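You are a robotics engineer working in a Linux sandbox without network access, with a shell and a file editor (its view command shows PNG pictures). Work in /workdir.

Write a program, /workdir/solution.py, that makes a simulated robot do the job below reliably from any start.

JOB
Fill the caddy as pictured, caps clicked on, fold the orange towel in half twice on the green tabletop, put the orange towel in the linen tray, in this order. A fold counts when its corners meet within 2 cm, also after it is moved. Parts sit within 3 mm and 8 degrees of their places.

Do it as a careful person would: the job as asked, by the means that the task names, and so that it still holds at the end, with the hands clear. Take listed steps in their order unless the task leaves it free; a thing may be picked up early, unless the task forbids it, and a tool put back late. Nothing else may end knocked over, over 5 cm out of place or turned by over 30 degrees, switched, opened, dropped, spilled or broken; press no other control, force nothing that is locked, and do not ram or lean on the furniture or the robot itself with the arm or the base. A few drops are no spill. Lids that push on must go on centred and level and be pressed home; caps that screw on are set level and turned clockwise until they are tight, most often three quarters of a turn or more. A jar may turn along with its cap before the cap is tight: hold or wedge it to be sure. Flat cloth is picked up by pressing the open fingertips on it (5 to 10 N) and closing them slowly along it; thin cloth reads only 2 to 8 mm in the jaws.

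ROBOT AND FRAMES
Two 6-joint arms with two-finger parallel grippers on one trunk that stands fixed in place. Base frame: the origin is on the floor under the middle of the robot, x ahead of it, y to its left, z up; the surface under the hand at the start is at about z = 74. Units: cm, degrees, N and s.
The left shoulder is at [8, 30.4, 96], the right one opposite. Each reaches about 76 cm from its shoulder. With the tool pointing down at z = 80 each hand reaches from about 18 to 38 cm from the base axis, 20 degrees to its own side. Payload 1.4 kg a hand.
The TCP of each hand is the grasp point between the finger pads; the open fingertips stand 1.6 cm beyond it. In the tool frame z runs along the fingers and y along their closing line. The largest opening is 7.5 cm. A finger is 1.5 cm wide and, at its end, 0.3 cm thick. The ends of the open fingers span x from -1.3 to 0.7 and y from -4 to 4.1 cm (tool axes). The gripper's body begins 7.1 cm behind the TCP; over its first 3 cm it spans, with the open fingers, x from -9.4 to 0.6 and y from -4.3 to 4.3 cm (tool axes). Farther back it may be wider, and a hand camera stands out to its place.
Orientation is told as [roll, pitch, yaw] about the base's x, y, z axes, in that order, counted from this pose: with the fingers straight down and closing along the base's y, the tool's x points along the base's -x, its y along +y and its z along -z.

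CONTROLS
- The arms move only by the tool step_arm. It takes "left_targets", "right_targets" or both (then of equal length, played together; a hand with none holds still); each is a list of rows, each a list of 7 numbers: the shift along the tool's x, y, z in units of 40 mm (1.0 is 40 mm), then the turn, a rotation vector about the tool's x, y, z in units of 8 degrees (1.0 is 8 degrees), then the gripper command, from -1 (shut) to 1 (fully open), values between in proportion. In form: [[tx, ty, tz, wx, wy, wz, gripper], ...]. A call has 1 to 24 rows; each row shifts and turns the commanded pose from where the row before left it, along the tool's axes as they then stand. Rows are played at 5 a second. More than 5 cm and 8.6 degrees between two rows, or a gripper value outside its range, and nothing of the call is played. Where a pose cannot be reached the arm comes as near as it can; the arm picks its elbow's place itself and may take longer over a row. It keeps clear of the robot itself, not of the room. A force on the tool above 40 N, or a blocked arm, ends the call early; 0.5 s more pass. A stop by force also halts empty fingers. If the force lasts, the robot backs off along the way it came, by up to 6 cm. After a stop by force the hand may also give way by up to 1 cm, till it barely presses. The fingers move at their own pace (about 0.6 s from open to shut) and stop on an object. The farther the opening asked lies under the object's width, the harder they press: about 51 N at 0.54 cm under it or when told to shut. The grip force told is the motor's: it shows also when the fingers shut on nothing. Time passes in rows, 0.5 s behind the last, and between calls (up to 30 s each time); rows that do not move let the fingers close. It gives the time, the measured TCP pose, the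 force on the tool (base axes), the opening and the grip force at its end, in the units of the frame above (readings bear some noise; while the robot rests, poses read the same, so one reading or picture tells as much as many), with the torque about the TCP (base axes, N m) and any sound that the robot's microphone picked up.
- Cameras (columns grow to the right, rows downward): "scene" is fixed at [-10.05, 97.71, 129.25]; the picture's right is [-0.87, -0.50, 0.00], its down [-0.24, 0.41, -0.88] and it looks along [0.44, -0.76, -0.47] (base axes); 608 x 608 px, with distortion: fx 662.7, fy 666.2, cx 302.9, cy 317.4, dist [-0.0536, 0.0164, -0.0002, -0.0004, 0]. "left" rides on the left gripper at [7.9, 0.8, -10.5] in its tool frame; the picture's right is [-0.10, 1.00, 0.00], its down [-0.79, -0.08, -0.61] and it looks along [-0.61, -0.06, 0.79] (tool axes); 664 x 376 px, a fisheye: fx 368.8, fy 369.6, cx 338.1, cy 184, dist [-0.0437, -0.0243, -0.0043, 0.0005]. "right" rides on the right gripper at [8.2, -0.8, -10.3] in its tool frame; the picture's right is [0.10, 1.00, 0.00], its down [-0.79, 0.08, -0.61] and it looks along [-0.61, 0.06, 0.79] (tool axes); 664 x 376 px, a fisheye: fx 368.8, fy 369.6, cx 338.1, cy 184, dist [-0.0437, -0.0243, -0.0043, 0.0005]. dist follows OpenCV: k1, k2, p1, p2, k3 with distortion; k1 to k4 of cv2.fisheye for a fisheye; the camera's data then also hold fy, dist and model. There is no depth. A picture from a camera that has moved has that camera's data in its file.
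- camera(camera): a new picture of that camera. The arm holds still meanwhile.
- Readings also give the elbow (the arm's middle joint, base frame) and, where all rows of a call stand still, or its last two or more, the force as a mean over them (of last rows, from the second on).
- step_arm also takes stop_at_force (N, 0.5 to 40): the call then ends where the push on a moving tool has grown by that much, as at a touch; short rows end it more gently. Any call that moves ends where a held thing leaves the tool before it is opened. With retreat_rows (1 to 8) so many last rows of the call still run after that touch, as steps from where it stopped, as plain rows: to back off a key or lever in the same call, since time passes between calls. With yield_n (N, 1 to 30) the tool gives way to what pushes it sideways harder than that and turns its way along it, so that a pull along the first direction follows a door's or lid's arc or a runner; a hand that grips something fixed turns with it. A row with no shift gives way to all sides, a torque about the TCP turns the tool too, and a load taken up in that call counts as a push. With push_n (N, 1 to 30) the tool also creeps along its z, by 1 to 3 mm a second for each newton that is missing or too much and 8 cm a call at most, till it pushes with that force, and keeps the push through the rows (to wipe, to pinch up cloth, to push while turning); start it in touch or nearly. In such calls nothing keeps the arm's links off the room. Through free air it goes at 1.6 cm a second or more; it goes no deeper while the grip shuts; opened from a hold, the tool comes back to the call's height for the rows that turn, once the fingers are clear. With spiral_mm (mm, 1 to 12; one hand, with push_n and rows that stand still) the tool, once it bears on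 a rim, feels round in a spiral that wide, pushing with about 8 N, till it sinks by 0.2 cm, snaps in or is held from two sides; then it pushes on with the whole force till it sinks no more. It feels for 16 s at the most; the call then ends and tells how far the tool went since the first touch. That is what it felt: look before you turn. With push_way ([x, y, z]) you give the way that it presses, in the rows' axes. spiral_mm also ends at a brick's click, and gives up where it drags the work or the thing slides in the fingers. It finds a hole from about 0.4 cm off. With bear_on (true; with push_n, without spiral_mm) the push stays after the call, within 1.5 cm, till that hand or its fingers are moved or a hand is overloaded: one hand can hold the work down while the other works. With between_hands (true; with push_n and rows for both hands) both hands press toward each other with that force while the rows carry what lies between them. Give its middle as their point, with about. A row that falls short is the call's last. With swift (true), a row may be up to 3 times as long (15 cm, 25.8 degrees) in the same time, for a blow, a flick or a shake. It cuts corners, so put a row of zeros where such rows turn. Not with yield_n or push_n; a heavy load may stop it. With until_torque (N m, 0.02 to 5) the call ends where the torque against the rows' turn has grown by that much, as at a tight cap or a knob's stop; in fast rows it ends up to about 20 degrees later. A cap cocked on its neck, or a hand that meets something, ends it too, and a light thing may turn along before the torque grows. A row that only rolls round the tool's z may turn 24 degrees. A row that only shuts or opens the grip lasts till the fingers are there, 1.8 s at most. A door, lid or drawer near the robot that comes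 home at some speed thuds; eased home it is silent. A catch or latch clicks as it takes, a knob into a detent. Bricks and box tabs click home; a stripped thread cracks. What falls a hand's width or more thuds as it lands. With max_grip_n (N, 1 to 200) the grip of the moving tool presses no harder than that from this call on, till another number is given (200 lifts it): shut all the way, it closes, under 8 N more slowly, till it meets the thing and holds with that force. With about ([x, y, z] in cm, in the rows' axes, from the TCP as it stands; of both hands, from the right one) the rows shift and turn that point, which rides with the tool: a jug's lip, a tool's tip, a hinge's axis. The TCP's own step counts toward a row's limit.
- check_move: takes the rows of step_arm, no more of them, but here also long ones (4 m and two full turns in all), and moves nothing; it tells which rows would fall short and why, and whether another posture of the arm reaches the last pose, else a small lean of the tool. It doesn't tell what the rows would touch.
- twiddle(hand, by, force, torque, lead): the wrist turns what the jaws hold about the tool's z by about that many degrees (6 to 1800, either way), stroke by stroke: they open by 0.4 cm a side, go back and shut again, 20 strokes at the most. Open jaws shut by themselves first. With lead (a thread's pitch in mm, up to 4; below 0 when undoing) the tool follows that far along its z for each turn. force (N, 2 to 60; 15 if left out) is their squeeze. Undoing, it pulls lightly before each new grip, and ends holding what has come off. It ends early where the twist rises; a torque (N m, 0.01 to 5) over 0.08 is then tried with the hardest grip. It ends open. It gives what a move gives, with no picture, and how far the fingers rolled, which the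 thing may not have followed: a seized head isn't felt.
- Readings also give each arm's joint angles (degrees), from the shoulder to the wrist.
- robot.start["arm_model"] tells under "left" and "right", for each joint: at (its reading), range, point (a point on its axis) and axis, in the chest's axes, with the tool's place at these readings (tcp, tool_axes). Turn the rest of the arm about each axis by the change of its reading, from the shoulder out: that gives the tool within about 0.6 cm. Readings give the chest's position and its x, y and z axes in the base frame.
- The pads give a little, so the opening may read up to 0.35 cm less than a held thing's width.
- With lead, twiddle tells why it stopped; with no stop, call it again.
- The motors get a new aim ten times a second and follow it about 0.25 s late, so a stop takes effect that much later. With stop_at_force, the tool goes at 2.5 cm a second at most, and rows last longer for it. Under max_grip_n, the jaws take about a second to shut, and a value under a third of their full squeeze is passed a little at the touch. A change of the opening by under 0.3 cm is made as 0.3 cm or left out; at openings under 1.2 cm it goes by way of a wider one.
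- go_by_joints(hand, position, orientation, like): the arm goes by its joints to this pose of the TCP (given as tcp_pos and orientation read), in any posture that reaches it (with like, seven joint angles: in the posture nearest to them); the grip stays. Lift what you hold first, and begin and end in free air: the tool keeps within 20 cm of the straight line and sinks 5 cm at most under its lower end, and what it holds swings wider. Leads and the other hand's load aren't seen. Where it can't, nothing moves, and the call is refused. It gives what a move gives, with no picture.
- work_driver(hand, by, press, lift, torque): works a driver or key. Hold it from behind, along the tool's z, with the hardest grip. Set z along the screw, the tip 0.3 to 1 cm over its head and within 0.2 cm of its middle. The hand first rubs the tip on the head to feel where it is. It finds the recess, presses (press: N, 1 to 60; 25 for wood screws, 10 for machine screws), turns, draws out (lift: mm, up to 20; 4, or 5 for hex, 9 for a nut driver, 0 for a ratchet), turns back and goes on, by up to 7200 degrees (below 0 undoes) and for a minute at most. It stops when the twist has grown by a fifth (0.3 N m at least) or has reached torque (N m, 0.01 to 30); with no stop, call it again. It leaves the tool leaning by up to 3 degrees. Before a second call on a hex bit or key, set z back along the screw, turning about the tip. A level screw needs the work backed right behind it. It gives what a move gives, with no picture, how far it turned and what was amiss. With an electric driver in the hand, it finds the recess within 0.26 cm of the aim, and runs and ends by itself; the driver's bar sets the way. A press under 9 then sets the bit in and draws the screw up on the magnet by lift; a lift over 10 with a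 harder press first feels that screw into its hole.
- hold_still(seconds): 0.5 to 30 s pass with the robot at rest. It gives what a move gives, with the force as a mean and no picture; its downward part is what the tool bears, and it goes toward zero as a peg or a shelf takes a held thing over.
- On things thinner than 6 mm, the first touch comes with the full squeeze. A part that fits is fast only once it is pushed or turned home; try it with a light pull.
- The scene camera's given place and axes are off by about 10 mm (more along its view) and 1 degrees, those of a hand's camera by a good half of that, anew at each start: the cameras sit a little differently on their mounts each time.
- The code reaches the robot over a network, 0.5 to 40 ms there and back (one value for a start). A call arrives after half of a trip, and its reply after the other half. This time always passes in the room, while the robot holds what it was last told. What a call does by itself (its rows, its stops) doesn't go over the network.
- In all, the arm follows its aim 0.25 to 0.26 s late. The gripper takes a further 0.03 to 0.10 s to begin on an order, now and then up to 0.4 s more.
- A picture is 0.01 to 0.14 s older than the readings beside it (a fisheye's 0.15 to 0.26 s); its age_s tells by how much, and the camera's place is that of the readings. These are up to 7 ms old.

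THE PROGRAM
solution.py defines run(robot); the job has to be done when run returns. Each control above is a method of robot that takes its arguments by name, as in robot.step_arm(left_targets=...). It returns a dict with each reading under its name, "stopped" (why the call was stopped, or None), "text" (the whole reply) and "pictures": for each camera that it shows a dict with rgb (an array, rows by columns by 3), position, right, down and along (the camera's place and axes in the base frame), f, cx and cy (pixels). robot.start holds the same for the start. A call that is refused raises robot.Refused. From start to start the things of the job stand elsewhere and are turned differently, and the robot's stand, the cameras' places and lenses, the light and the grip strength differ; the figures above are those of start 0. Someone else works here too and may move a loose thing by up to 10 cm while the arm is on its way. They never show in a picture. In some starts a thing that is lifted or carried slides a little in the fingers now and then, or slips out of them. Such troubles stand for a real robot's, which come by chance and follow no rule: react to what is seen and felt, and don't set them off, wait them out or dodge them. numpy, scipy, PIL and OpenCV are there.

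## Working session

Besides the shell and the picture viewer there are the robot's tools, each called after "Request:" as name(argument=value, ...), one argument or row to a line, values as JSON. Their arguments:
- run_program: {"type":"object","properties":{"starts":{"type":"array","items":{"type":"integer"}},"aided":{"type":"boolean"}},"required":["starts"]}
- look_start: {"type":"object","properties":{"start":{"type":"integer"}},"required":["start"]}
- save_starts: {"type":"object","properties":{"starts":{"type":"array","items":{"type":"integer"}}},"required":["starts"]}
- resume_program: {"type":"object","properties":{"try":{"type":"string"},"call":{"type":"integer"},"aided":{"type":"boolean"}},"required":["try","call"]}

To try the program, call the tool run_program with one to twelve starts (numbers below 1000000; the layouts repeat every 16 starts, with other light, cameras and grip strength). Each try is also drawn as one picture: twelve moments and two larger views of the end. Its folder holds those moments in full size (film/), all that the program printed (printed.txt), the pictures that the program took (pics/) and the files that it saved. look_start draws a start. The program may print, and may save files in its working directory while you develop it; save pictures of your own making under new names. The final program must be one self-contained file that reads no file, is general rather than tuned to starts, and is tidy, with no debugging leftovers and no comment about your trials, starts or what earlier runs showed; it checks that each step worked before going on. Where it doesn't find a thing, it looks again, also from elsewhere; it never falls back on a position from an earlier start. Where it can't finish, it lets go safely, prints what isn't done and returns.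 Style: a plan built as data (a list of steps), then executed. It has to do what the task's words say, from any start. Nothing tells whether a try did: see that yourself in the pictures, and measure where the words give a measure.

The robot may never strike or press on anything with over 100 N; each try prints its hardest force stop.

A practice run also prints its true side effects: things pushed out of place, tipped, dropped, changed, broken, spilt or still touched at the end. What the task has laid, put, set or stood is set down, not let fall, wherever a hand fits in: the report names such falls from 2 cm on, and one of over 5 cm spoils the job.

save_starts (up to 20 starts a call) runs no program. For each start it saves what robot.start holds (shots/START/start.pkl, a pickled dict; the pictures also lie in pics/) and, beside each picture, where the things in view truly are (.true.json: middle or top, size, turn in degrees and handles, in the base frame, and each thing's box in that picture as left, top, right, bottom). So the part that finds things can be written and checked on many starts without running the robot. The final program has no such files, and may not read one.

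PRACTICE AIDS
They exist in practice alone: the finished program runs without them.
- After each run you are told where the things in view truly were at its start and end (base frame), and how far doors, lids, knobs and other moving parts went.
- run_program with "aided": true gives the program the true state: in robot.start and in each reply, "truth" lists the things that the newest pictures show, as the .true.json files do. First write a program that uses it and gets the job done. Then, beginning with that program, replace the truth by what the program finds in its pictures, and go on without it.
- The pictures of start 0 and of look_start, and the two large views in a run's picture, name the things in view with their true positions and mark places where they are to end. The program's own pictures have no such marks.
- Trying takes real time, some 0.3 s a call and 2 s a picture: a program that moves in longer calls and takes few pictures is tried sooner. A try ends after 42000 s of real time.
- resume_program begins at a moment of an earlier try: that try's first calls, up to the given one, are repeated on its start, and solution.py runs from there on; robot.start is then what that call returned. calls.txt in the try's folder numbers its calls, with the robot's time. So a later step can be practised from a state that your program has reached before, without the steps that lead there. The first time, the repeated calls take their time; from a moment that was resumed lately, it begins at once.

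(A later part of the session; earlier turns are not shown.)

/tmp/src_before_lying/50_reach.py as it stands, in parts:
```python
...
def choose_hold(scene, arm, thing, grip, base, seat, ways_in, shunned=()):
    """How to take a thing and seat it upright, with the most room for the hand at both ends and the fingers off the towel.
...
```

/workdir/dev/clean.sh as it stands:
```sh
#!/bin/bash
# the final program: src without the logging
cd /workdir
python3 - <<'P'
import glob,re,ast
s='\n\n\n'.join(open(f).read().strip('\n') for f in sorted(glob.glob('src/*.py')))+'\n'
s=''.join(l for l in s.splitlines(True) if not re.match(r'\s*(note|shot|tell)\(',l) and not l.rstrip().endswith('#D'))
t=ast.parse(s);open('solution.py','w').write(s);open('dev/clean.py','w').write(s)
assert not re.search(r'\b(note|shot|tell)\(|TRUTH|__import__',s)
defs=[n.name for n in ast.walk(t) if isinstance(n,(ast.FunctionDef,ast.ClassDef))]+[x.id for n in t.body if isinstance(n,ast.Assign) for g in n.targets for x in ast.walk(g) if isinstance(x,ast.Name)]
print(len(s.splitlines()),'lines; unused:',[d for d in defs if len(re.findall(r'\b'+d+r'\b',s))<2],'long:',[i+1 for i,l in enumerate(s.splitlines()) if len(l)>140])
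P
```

Request:
run_program(
  starts=[0,5,7,13,19,24],
  aided=true,
)

```text
start 0: the program ran to its end; ended at 281 s after 174 calls; force stops 0; side effects: none; picture: runs/098_start0/film.png
truly, at the start (base frame, cm): shampoo bottle middle [19.2, 56.8, 79.1], turned -134.0 degrees; shower gel bottle middle [36.9, 20.3, 79.1], turned 151.0 degrees; conditioner bottle middle [21.8, 31.2, 79.1], turned 36.0 degrees; tooth mug middle [19.0, 41.0, 77.5], turned -3.0 degrees; guest soap middle [34.1, 50.4, 75.1], turned -88.0 degrees; small nail brush middle [27.1, 49.6, 75.2], turned 32.0 degrees; shower coin middle [28.3, 24.3, 75.8], turned -100.0 degrees; blue bottle cap middle [29.1, 12.2, 75.0], turned 49.0 degrees; green bottle cap middle [44.3, 18.5, 75.0], turned 83.0 degrees; pink bottle cap middle [27.5, 37.0, 75.0], turned 96.0 degrees; orange towel middle [40.3, -12.3, 76.0], its own corners [[39.9, -6.4, 74.2], [48.2, -20.5, 74.3], [40.5, -25.2, 75.0], [33.3, 2.5, 74.3]], 26% lying open; green tabletop top [47.0, -1.0, 74.0], turned 90.0 degrees; kit basket top [37.0, -36.2, 74.4], turned -98.0 degrees; linen tray middle [37.0, -36.2, 76.2], turned -98.0 degrees; token holder middle [28.5, 24.2, 74.7], turned -100.0 degrees; shower caddy middle [45.0, 36.5, 75.7], turned -90.0 degrees
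truly, at the end (base frame, cm): shampoo bottle middle [48.2, 43.6, 79.9], turned -163.0 degrees; shower gel bottle middle [48.2, 37.4, 79.9], turned -124.0 degrees; conditioner bottle middle [48.3, 31.3, 79.9], turned 8.0 degrees; tooth mug middle [41.9, 44.3, 78.3], turned 7.0 degrees; guest soap middle [34.1, 50.4, 75.1], turned -88.0 degrees; small nail brush middle [27.1, 49.6, 75.2], turned 32.0 degrees; shower coin middle [28.3, 24.3, 75.8], turned -100.0 degrees; blue bottle cap middle [29.1, 12.2, 75.0], turned 49.0 degrees; green bottle cap middle [44.3, 18.5, 75.0], turned 83.0 degrees; pink bottle cap middle [27.5, 37.0, 75.0], turned 96.0 degrees; orange towel middle [40.3, -12.3, 76.0], its own corners [[39.9, -6.4, 74.2], [48.2, -20.5, 74.3], [40.5, -25.2, 75.0], [33.3, 2.5, 74.3]], 26% lying open; green tabletop top [47.0, -1.0, 74.0], turned 90.0 degrees; kit basket top [37.0, -36.2, 74.4], turned -98.0 degrees; shower caddy middle [45.0, 36.5, 75.7], turned -90.0 degrees; token holder middle [28.5, 24.2, 74.7], turned -100.0 degrees; leaflet middle [67.0, 27.1, 87.3], turned -92.0 degrees
blue bottle: it has been moved
push: the fingers missed it
mug: it does not show where it was
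mug: it does not show where it was
pink bottle: it has been moved

start 5: the program ran to its end; ended at 457 s after 231 calls; force stops 0; side effects: none; picture: runs/098_start5/film.png
truly, at the start (base frame, cm): shampoo bottle middle [40.8, 48.7, 79.1], turned -102.0 degrees; shower gel bottle middle [39.7, 38.6, 79.1], turned -61.0 degrees; conditioner bottle middle [42.8, 18.5, 79.1], turned 176.0 degrees; tooth mug middle [32.6, 51.9, 77.5], turned 15.0 degrees; guest soap middle [33.6, 62.7, 75.1], turned -150.0 degrees; small nail brush middle [26.9, 22.4, 75.2], turned -50.0 degrees; shower coin middle [42.4, 28.9, 75.8], turned -113.0 degrees; blue bottle cap middle [49.3, 56.6, 75.0], turned 50.0 degrees; green bottle cap middle [35.4, 31.1, 75.0], turned 165.0 degrees; pink bottle cap middle [29.6, 39.9, 75.0], turned 172.0 degrees; orange towel middle [50.1, -6.4, 76.1], its own corners [[49.3, -0.8, 74.2], [58.5, -14.3, 74.3], [51.1, -19.2, 75.3], [43.6, 4.9, 74.3]], 26% lying open; green tabletop top [57.0, 4.0, 74.0], turned 90.0 degrees; kit basket top [39.9, -37.8, 74.4], turned -92.0 degrees; token holder middle [42.6, 28.8, 74.7], turned -113.0 degrees; linen tray middle [39.9, -37.8, 76.2], turned -92.0 degrees
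truly, at the end (base frame, cm): shampoo bottle middle [58.1, 48.7, 79.9], turned -153.0 degrees; shower gel bottle middle [58.1, 42.5, 79.9], turned -49.0 degrees; conditioner bottle middle [58.2, 36.3, 79.9], turned -163.0 degrees; tooth mug middle [51.9, 49.3, 78.3], turned -91.0 degrees; guest soap middle [33.6, 62.7, 75.1], turned -150.0 degrees; small nail brush middle [26.9, 22.4, 75.2], turned -50.0 degrees; shower coin middle [42.4, 28.9, 75.8], turned -113.0 degrees; blue bottle cap middle [49.3, 56.6, 75.0], turned 50.0 degrees; green bottle cap middle [35.4, 31.1, 75.0], turned 165.0 degrees; pink bottle cap middle [29.6, 39.9, 75.0], turned 172.0 degrees; orange towel middle [50.1, -6.4, 76.1], its own corners [[49.3, -0.8, 74.2], [58.5, -14.3, 74.3], [51.1, -19.2, 75.3], [43.6, 4.9, 74.3]], 26% lying open; green tabletop top [57.0, 4.0, 74.0], turned 90.0 degrees; kit basket top [39.9, -37.8, 74.4], turned -92.0 degrees; shower caddy middle [54.9, 41.5, 75.7], turned -90.0 degrees; token holder middle [42.6, 28.8, 74.7], turned -113.0 degrees; leaflet middle [74.1, 44.9, 87.3], turned -94.0 degrees

start 7: the program ran to its end; ended at 557 s after 286 calls; force stops 0; side effects: none; picture: runs/098_start7/film.png
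truly, at the start (base frame, cm): shampoo bottle middle [31.9, 37.2, 79.1], turned 161.0 degrees; shower gel bottle middle [33.5, 44.5, 79.1], turned -62.0 degrees; conditioner bottle middle [42.3, 34.4, 79.1], turned -65.0 degrees; tooth mug middle [36.8, 25.3, 77.5], turned 148.0 degrees; guest soap middle [44.3, 19.5, 75.1], turned 107.0 degrees; small nail brush middle [47.6, 43.2, 75.2], turned -40.0 degrees; shower coin middle [50.4, 5.8, 75.8], turned -66.0 degrees; blue bottle cap middle [35.0, 15.4, 75.0], turned -60.0 degrees; green bottle cap middle [50.1, 35.2, 75.0], turned 43.0 degrees; pink bottle cap middle [52.5, -0.1, 75.0], turned -100.0 degrees; orange towel middle [54.8, -13.9, 76.1], its own corners [[54.0, -8.1, 74.2], [63.0, -21.8, 74.3], [55.5, -26.9, 75.0], [47.4, -3.0, 74.3]], 25% lying open; green tabletop top [62.0, -11.0, 74.0], turned 90.0 degrees; kit basket top [47.6, -45.5, 74.4], turned -89.0 degrees; token holder middle [50.6, 5.9, 74.7], turned -66.0 degrees; shower caddy middle [60.0, 26.5, 75.7], turned -90.0 degrees
truly, at the end (base frame, cm): shampoo bottle middle [63.0, 33.8, 79.9], turned -63.0 degrees; shower gel bottle middle [63.1, 27.6, 79.9], turned -78.0 degrees; conditioner bottle middle [63.3, 21.4, 79.9], turned -114.0 degrees; tooth mug middle [56.8, 34.3, 78.3], turned -137.0 degrees; guest soap middle [44.3, 19.5, 75.1], turned 107.0 degrees; small nail brush middle [47.6, 43.2, 75.2], turned -40.0 degrees; shower coin middle [50.4, 5.8, 75.8], turned -66.0 degrees; blue bottle cap middle [35.0, 15.4, 75.0], turned -60.0 degrees; green bottle cap middle [50.1, 35.2, 75.0], turned 43.0 degrees; pink bottle cap middle [52.5, -0.1, 75.0], turned -100.0 degrees; orange towel middle [54.8, -13.9, 76.1], its own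 corners [[54.0, -8.1, 74.2], [63.0, -21.8, 74.3], [55.5, -26.9, 75.0], [47.4, -3.0, 74.3]], 25% lying open; green tabletop top [62.0, -11.0, 74.0], turned 90.0 degrees; kit basket top [47.6, -45.5, 74.4], turned -89.0 degrees; shower caddy middle [59.8, 26.6, 75.7], turned -89.0 degrees; token holder middle [50.6, 5.9, 74.7], turned -66.0 degrees; leaflet middle [79.3, 25.2, 87.3], turned -89.0 degrees
blue bottle: it does not show where it was
blue bottle: it does not show where it was
blue bottle: it does not show where it was
blue bottle: stopped in row 5 (left hand): the held thing left the tool; the commanded pose is now the measured one
green bottle: it does not show where it was
green bottle: it does not show where it was
green bottle: it does not show where it was
green bottle: it does not show where it was

start 13: the program ran to its end; ended at 400 s after 208 calls; force stops 0; side effects: none; picture: runs/098_start13/film.png
truly, at the start (base frame, cm): shampoo bottle middle [37.0, 59.0, 79.1], turned 76.0 degrees; shower gel bottle middle [47.1, 9.5, 79.1], turned -134.0 degrees; conditioner bottle middle [37.0, 51.1, 79.1], turned -163.0 degrees; tooth mug middle [36.3, 10.5, 77.5], turned -70.0 degrees; guest soap middle [37.2, 33.3, 75.1], turned -106.0 degrees; small nail brush middle [45.2, 51.9, 75.2], turned -83.0 degrees; shower coin middle [38.3, 24.5, 75.8], turned -57.0 degrees; blue bottle cap middle [26.8, 36.3, 75.0], turned -127.0 degrees; green bottle cap middle [29.9, 29.5, 75.0], turned 172.0 degrees; pink bottle cap middle [33.9, 45.2, 75.0], turned -31.0 degrees; orange towel middle [49.5, -11.0, 76.0], its own corners [[45.7, -6.5, 74.2], [60.5, -13.2, 74.3], [57.0, -21.7, 74.6], [37.1, -4.6, 74.3]], 26% lying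 open; green tabletop top [57.0, -1.0, 74.0], turned 90.0 degrees; kit basket top [43.4, -33.0, 74.4], turned -92.0 degrees; token holder middle [38.5, 24.6, 74.7], turned -57.0 degrees; shower caddy middle [55.0, 36.5, 75.7], turned -90.0 degrees; linen tray middle [43.4, -33.0, 76.2], turned -92.0 degrees
truly, at the end (base frame, cm): shampoo bottle middle [58.2, 43.7, 79.9], turned -162.0 degrees; shower gel bottle middle [58.2, 37.5, 79.9], turned -47.0 degrees; conditioner bottle middle [58.2, 31.3, 79.9], turned 178.0 degrees; tooth mug middle [51.9, 44.3, 78.3], turned -65.0 degrees; guest soap middle [37.2, 33.3, 75.1], turned -106.0 degrees; small nail brush middle [45.2, 51.9, 75.2], turned -83.0 degrees; shower coin middle [38.3, 24.5, 75.8], turned -57.0 degrees; blue bottle cap middle [26.8, 36.3, 75.0], turned -127.0 degrees; green bottle cap middle [29.9, 29.5, 75.0], turned 172.0 degrees; pink bottle cap middle [33.9, 45.2, 75.0], turned -31.0 degrees; orange towel middle [49.5, -11.0, 76.0], its own corners [[45.7, -6.5, 74.2], [60.5, -13.2, 74.3], [57.0, -21.7, 74.6], [37.1, -4.6, 74.3]], 26% lying open; green tabletop top [57.0, -1.0, 74.0], turned 90.0 degrees; kit basket top [43.4, -33.0, 74.4], turned -92.0 degrees; shower caddy middle [54.9, 36.5, 75.7], turned -90.0 degrees; token holder middle [38.5, 24.6, 74.7], turned -57.0 degrees; leaflet middle [75.6, 29.1, 87.3], turned -81.0 degrees
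blue bottle: it does not show where it was
blue bottle: it does not show where it was
blue bottle: it does not show where it was

start 19: the program ran to its end; ended at 300 s after 177 calls; force stops 0; side effects: none; picture: runs/098_start19/film.png
truly, at the start (base frame, cm): shampoo bottle middle [37.7, 28.3, 79.1], turned 106.0 degrees; shower gel bottle middle [30.6, 25.3, 79.1], turned -142.0 degrees; conditioner bottle middle [23.1, 5.9, 79.1], turned -79.0 degrees; tooth mug middle [50.5, 47.9, 77.5], turned 121.0 degrees; guest soap middle [30.7, 37.0, 75.1], turned -88.0 degrees; small nail brush middle [21.4, 41.3, 75.2], turned -54.0 degrees; shower coin middle [31.2, 18.2, 75.8], turned -92.0 degrees; blue bottle cap middle [21.6, 31.5, 75.0], turned -120.0 degrees; green bottle cap middle [22.4, 26.7, 75.0], turned 0.0 degrees; pink bottle cap middle [32.9, 11.2, 75.0], turned -81.0 degrees; orange towel middle [49.4, -18.9, 76.1], its own corners [[45.7, -14.4, 74.2], [60.3, -21.5, 74.3], [56.8, -29.7, 74.9], [37.4, -12.3, 74.3]], 25% lying open; green tabletop top [52.0, -11.0, 74.0], turned 90.0 degrees; kit basket top [37.2, -47.9, 74.4], turned -92.0 degrees; token holder middle [31.4, 18.2, 74.7], turned -92.0 degrees; shower caddy middle [50.0, 26.5, 75.7], turned -90.0 degrees; linen tray middle [37.2, -47.9, 76.2], turned -92.0 degrees
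truly, at the end (base frame, cm): shampoo bottle middle [53.2, 33.8, 79.9], turned 103.0 degrees; shower gel bottle middle [53.2, 27.6, 79.9], turned -131.0 degrees; conditioner bottle middle [53.2, 21.4, 79.9], turned -87.0 degrees; tooth mug middle [47.0, 34.3, 78.3], turned 167.0 degrees; guest soap middle [30.7, 37.0, 75.1], turned -88.0 degrees; small nail brush middle [21.4, 41.3, 75.2], turned -54.0 degrees; shower coin middle [31.2, 18.2, 75.8], turned -92.0 degrees; blue bottle cap middle [21.6, 31.5, 75.0], turned -120.0 degrees; green bottle cap middle [22.4, 26.7, 75.0], turned 0.0 degrees; pink bottle cap middle [32.9, 11.2, 75.0], turned -81.0 degrees; orange towel middle [49.4, -18.9, 76.1], its own corners [[45.7, -14.4, 74.2], [60.3, -21.5, 74.3], [56.8, -29.7, 74.9], [37.4, -12.3, 74.3]], 25% lying open; green tabletop top [52.0, -11.0, 74.0], turned 90.0 degrees; kit basket top [37.2, -47.9, 74.4], turned -92.0 degrees; shower caddy middle [50.0, 26.5, 75.7], turned -90.0 degrees; leaflet middle [69.6, 19.9, 87.3], turned -85.0 degrees; token holder middle [31.4, 18.2, 74.7], turned -92.0 degrees
blue bottle: it has been moved
mug: it does not show where it was

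start 24: the program ran to its end; ended at 370 s after 204 calls; force stops 0; side effects: none; picture: runs/098_start24/film.png
truly, at the start (base frame, cm): shampoo bottle middle [34.7, 7.1, 79.1], turned 124.0 degrees; shower gel bottle middle [23.1, 17.8, 79.1], turned 126.0 degrees; conditioner bottle middle [34.0, 28.6, 79.1], turned 167.0 degrees; tooth mug middle [28.6, 46.9, 77.5], turned 149.0 degrees; guest soap middle [29.9, 36.2, 75.1], turned -139.0 degrees; small nail brush middle [41.4, 33.9, 75.2], turned 108.0 degrees; shower coin middle [43.0, 13.2, 75.8], turned -114.0 degrees; blue bottle cap middle [43.4, 49.7, 75.0], turned 146.0 degrees; green bottle cap middle [37.1, 50.9, 75.0], turned -157.0 degrees; pink bottle cap middle [32.0, 15.8, 75.0], turned 144.0 degrees; orange towel middle [51.4, -10.7, 76.1], its own corners [[47.9, -6.0, 74.2], [62.2, -13.9, 74.3], [58.1, -21.9, 75.0], [38.0, -2.1, 74.3]], 25% lying open; green tabletop top [57.0, -6.0, 74.0], turned 90.0 degrees; kit basket top [49.3, -39.5, 74.4], turned -96.0 degrees; token holder middle [43.2, 13.1, 74.7], turned -114.0 degrees; shower caddy middle [55.0, 31.5, 75.7], turned -90.0 degrees
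truly, at the end (base frame, cm): shampoo bottle middle [58.2, 38.8, 79.9], turned 168.0 degrees; shower gel bottle middle [58.2, 32.6, 79.9], turned 145.0 degrees; conditioner bottle middle [58.2, 26.4, 79.9], turned 174.0 degrees; tooth mug middle [52.0, 39.5, 78.3], turned 105.0 degrees; guest soap middle [29.9, 36.2, 75.1], turned -139.0 degrees; small nail brush middle [41.4, 33.9, 75.2], turned 108.0 degrees; shower coin middle [43.0, 13.2, 75.8], turned -114.0 degrees; blue bottle cap middle [43.4, 49.7, 75.0], turned 146.0 degrees; green bottle cap middle [37.1, 50.9, 75.0], turned -157.0 degrees; pink bottle cap middle [32.0, 15.8, 75.0], turned 144.0 degrees; orange towel middle [51.4, -10.7, 76.1], its own corners [[47.9, -6.0, 74.2], [62.2, -13.9, 74.3], [58.1, -21.9, 75.0], [38.0, -2.1, 74.3]], 25% lying open; green tabletop top [57.0, -6.0, 74.0], turned 90.0 degrees; kit basket top [49.3, -39.5, 74.4], turned -96.0 degrees; shower caddy middle [54.9, 31.7, 75.7], turned -90.0 degrees; token holder middle [43.2, 13.1, 74.7], turned -114.0 degrees; leaflet middle [77.0, 32.1, 87.3], turned -86.0 degrees
blue bottle: it does not show where it was
blue bottle: it does not show where it was
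blue bottle: it does not show where it was
push: the arm did not follow
```

```bash
cd /workdir && for s in 0 5 7 13 19 24; do echo == $s; grep -v "peck\|check\|END" runs/098_start$s/log.txt | grep "PUSH\|stood\|REPLY\|##\|ASTRAY" | cut -c1-120; done
```

```text
== 0
  [4 c15] PUSH blue bottle [18.13 56.43 74.  ] 37
  [5 c20] ## blue bottle: it has been moved
  [14 c46] PUSH green bottle [35.54 19.55 74.  ] -76
  [20 c66] stood False [ 38.13   9.89 -19.9 ] [39.4 10.9 79.1]
  [29 c93] PUSH mug [17.69 40.33 74.  ] -53
  [32 c99] ## push: the fingers missed it
  [33 c105] ## mug: it does not show where it was
  [34 c108] ## mug: it does not show where it was
  [49 c147] PUSH pink bottle [20.43 30.65 74.  ] -107
  [50 c152] ## pink bottle: it has been moved
== 5
  [3 c12] PUSH blue bottle [43.52 47.39 74.  ] -169
  [11 c34] stood True [ 36.36  12.07 160.44] [35.1 13.6 75.9]
  [16 c51] stood False [29.95 14.09 80.05] [28.5 15.5 79.1]
  [25 c79] PUSH green bottle [42.02 37.3  74.  ] 102
  [31 c96] stood True [  41.64   43.9  -160.  ] [39.3 45.3 75.9]
  [36 c113] stood False [ 38.04  41.95 120.59] [35.5 43.3 79.1]
  [45 c140] PUSH mug [35.6  52.14 74.  ] 127
  [55 c172] stood False [ 38.21  48.08 130.82] [35.6 49.1 77.5]
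  [64 c198] PUSH pink bottle [44.49 17.05 74.  ] -117
== 7
  [3 c12] PUSH blue bottle [31.73 37.1  74.  ] 20
  [4 c17] ## blue bottle: it does not show where it was
  [5 c20] ## blue bottle: it does not show where it was
  [6 c23] ## blue bottle: it does not show where it was
  [12 c40] stood True [ 29.86  34.11 -79.92] [30.  34.9 75.9]
  [17 c57] stood False [ 29.8   20.25 100.03] [30.2 20.2 79.1]
  [20 c66] REPLY t 139.4 {'stopped in row 5 (left hand)': 'the held thing left the tool; the commanded pose is now the m
  [20 c66] ## blue bottle: stopped in row 5 (left hand): the held thing left the tool; the commanded pose is now the mea
  [30 c97] PUSH green bottle [33.22 44.39 74.  ] 39
  [31 c102] ## green bottle: it does not show where it was
  [32 c105] ## green bottle: it does not show where it was
  [33 c108] ## green bottle: it does not show where it was
  [42 c132] stood True [ 33.76  45.85 160.17] [34.9 45.9 75.9]
  [43 c138] ## green bottle: it does not show where it was
  [48 c154] stood False [40.22 50.23 19.91] [40.1 49.9 79.1]
  [57 c182] PUSH mug [36.46 25.22 74.  ] 8
  [67 c210] stood False [  32.09   40.11 -100.43] [32.7 40.  77.5]
  [78 c242] PUSH pink bottle [42.34 33.78 74.  ] 167
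  [85 c262] stood False [ 29.99  33.89 161.39] [30.6 34.  79.1]
== 13
  [4 c15] PUSH blue bottle [37.75 59.08 74.  ] -8
  [5 c20] ## blue bottle: it does not show where it was
  [6 c23] ## blue bottle: it does not show where it was
  [7 c26] ## blue bottle: it does not show where it was
  [13 c41] stood True [31.97 18.02 79.82] [31.2 17.6 75.9]
  [18 c58] stood False [ 39.89  39.96 120.66] [39.5 40.1 79.1]
  [27 c84] PUSH green bottle [47.8   9.37 74.  ] -13
  [27 c84] REPLY t 190.3 {'heard': 'thud'}
  [33 c103] stood False [  40.28   15.93 -120.24] [39.8 16.  79.1]
  [42 c129] PUSH mug [32.06 10.84 74.  ] 100
  [52 c156] stood False [  32.18   19.92 -150.21] [31.5 20.  77.5]
  [61 c182] PUSH pink bottle [37.59 51.09 74.  ] -51
== 19
  [3 c12] PUSH blue bottle [38.9  28.12 74.  ] -119
  [4 c17] ## blue bottle: it has been moved
  [13 c41] PUSH green bottle [31.65 25.14 74.  ] -133
  [24 c72] PUSH mug [51.58 47.75 74.  ] -15
  [30 c92] ## mug: it does not show where it was
  [35 c107] stood False [  34.19   28.11 -129.62] [33.3 28.3 77.5]
  [44 c133] PUSH pink bottle [23.89  5.7  74.  ] 4
  [50 c151] stood False [ 40.04  10.14 -20.27] [39.  10.8 79.1]
== 24
  [3 c12] PUSH blue bottle [34.41  7.25 74.  ] -38
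  [4 c17] ## blue bottle: it does not show where it was
  [5 c20] ## blue bottle: it does not show where it was
  [6 c23] ## blue bottle: it does not show where it was
  [12 c38] stood True [39.9  18.13 40.04] [39.8 17.7 75.9]
  [17 c54] stood False [38.11 43.82 10.53] [38.1 43.1 79.1]
  [26 c81] PUSH green bottle [22.79 17.98 74.  ] -7
  [26 c81] ASTRAY ["left hand out of reach, approached as far as the arm can: row 7 (row 7: the arm would meet the robot
  [26 c81] ## push: the arm did not follow
  [35 c108] PUSH mug [28.18 47.19 74.  ] 52
  [45 c134] stood True [ 32.07  46.   159.56] [34.4 45.3 76.3]
  [50 c152] stood False [ 30.2   46.07 159.98] [31.  45.7 77.5]
  [59 c178] PUSH pink bottle [33.66 28.87 74.  ] -131
```

```bash
cd /workdir && dev/clean.sh && cp solution.py dev/solution_099.py && python3 -m pyflakes solution.py 2>/dev/null
```

```text
2821 lines; unused: [] long: []
```

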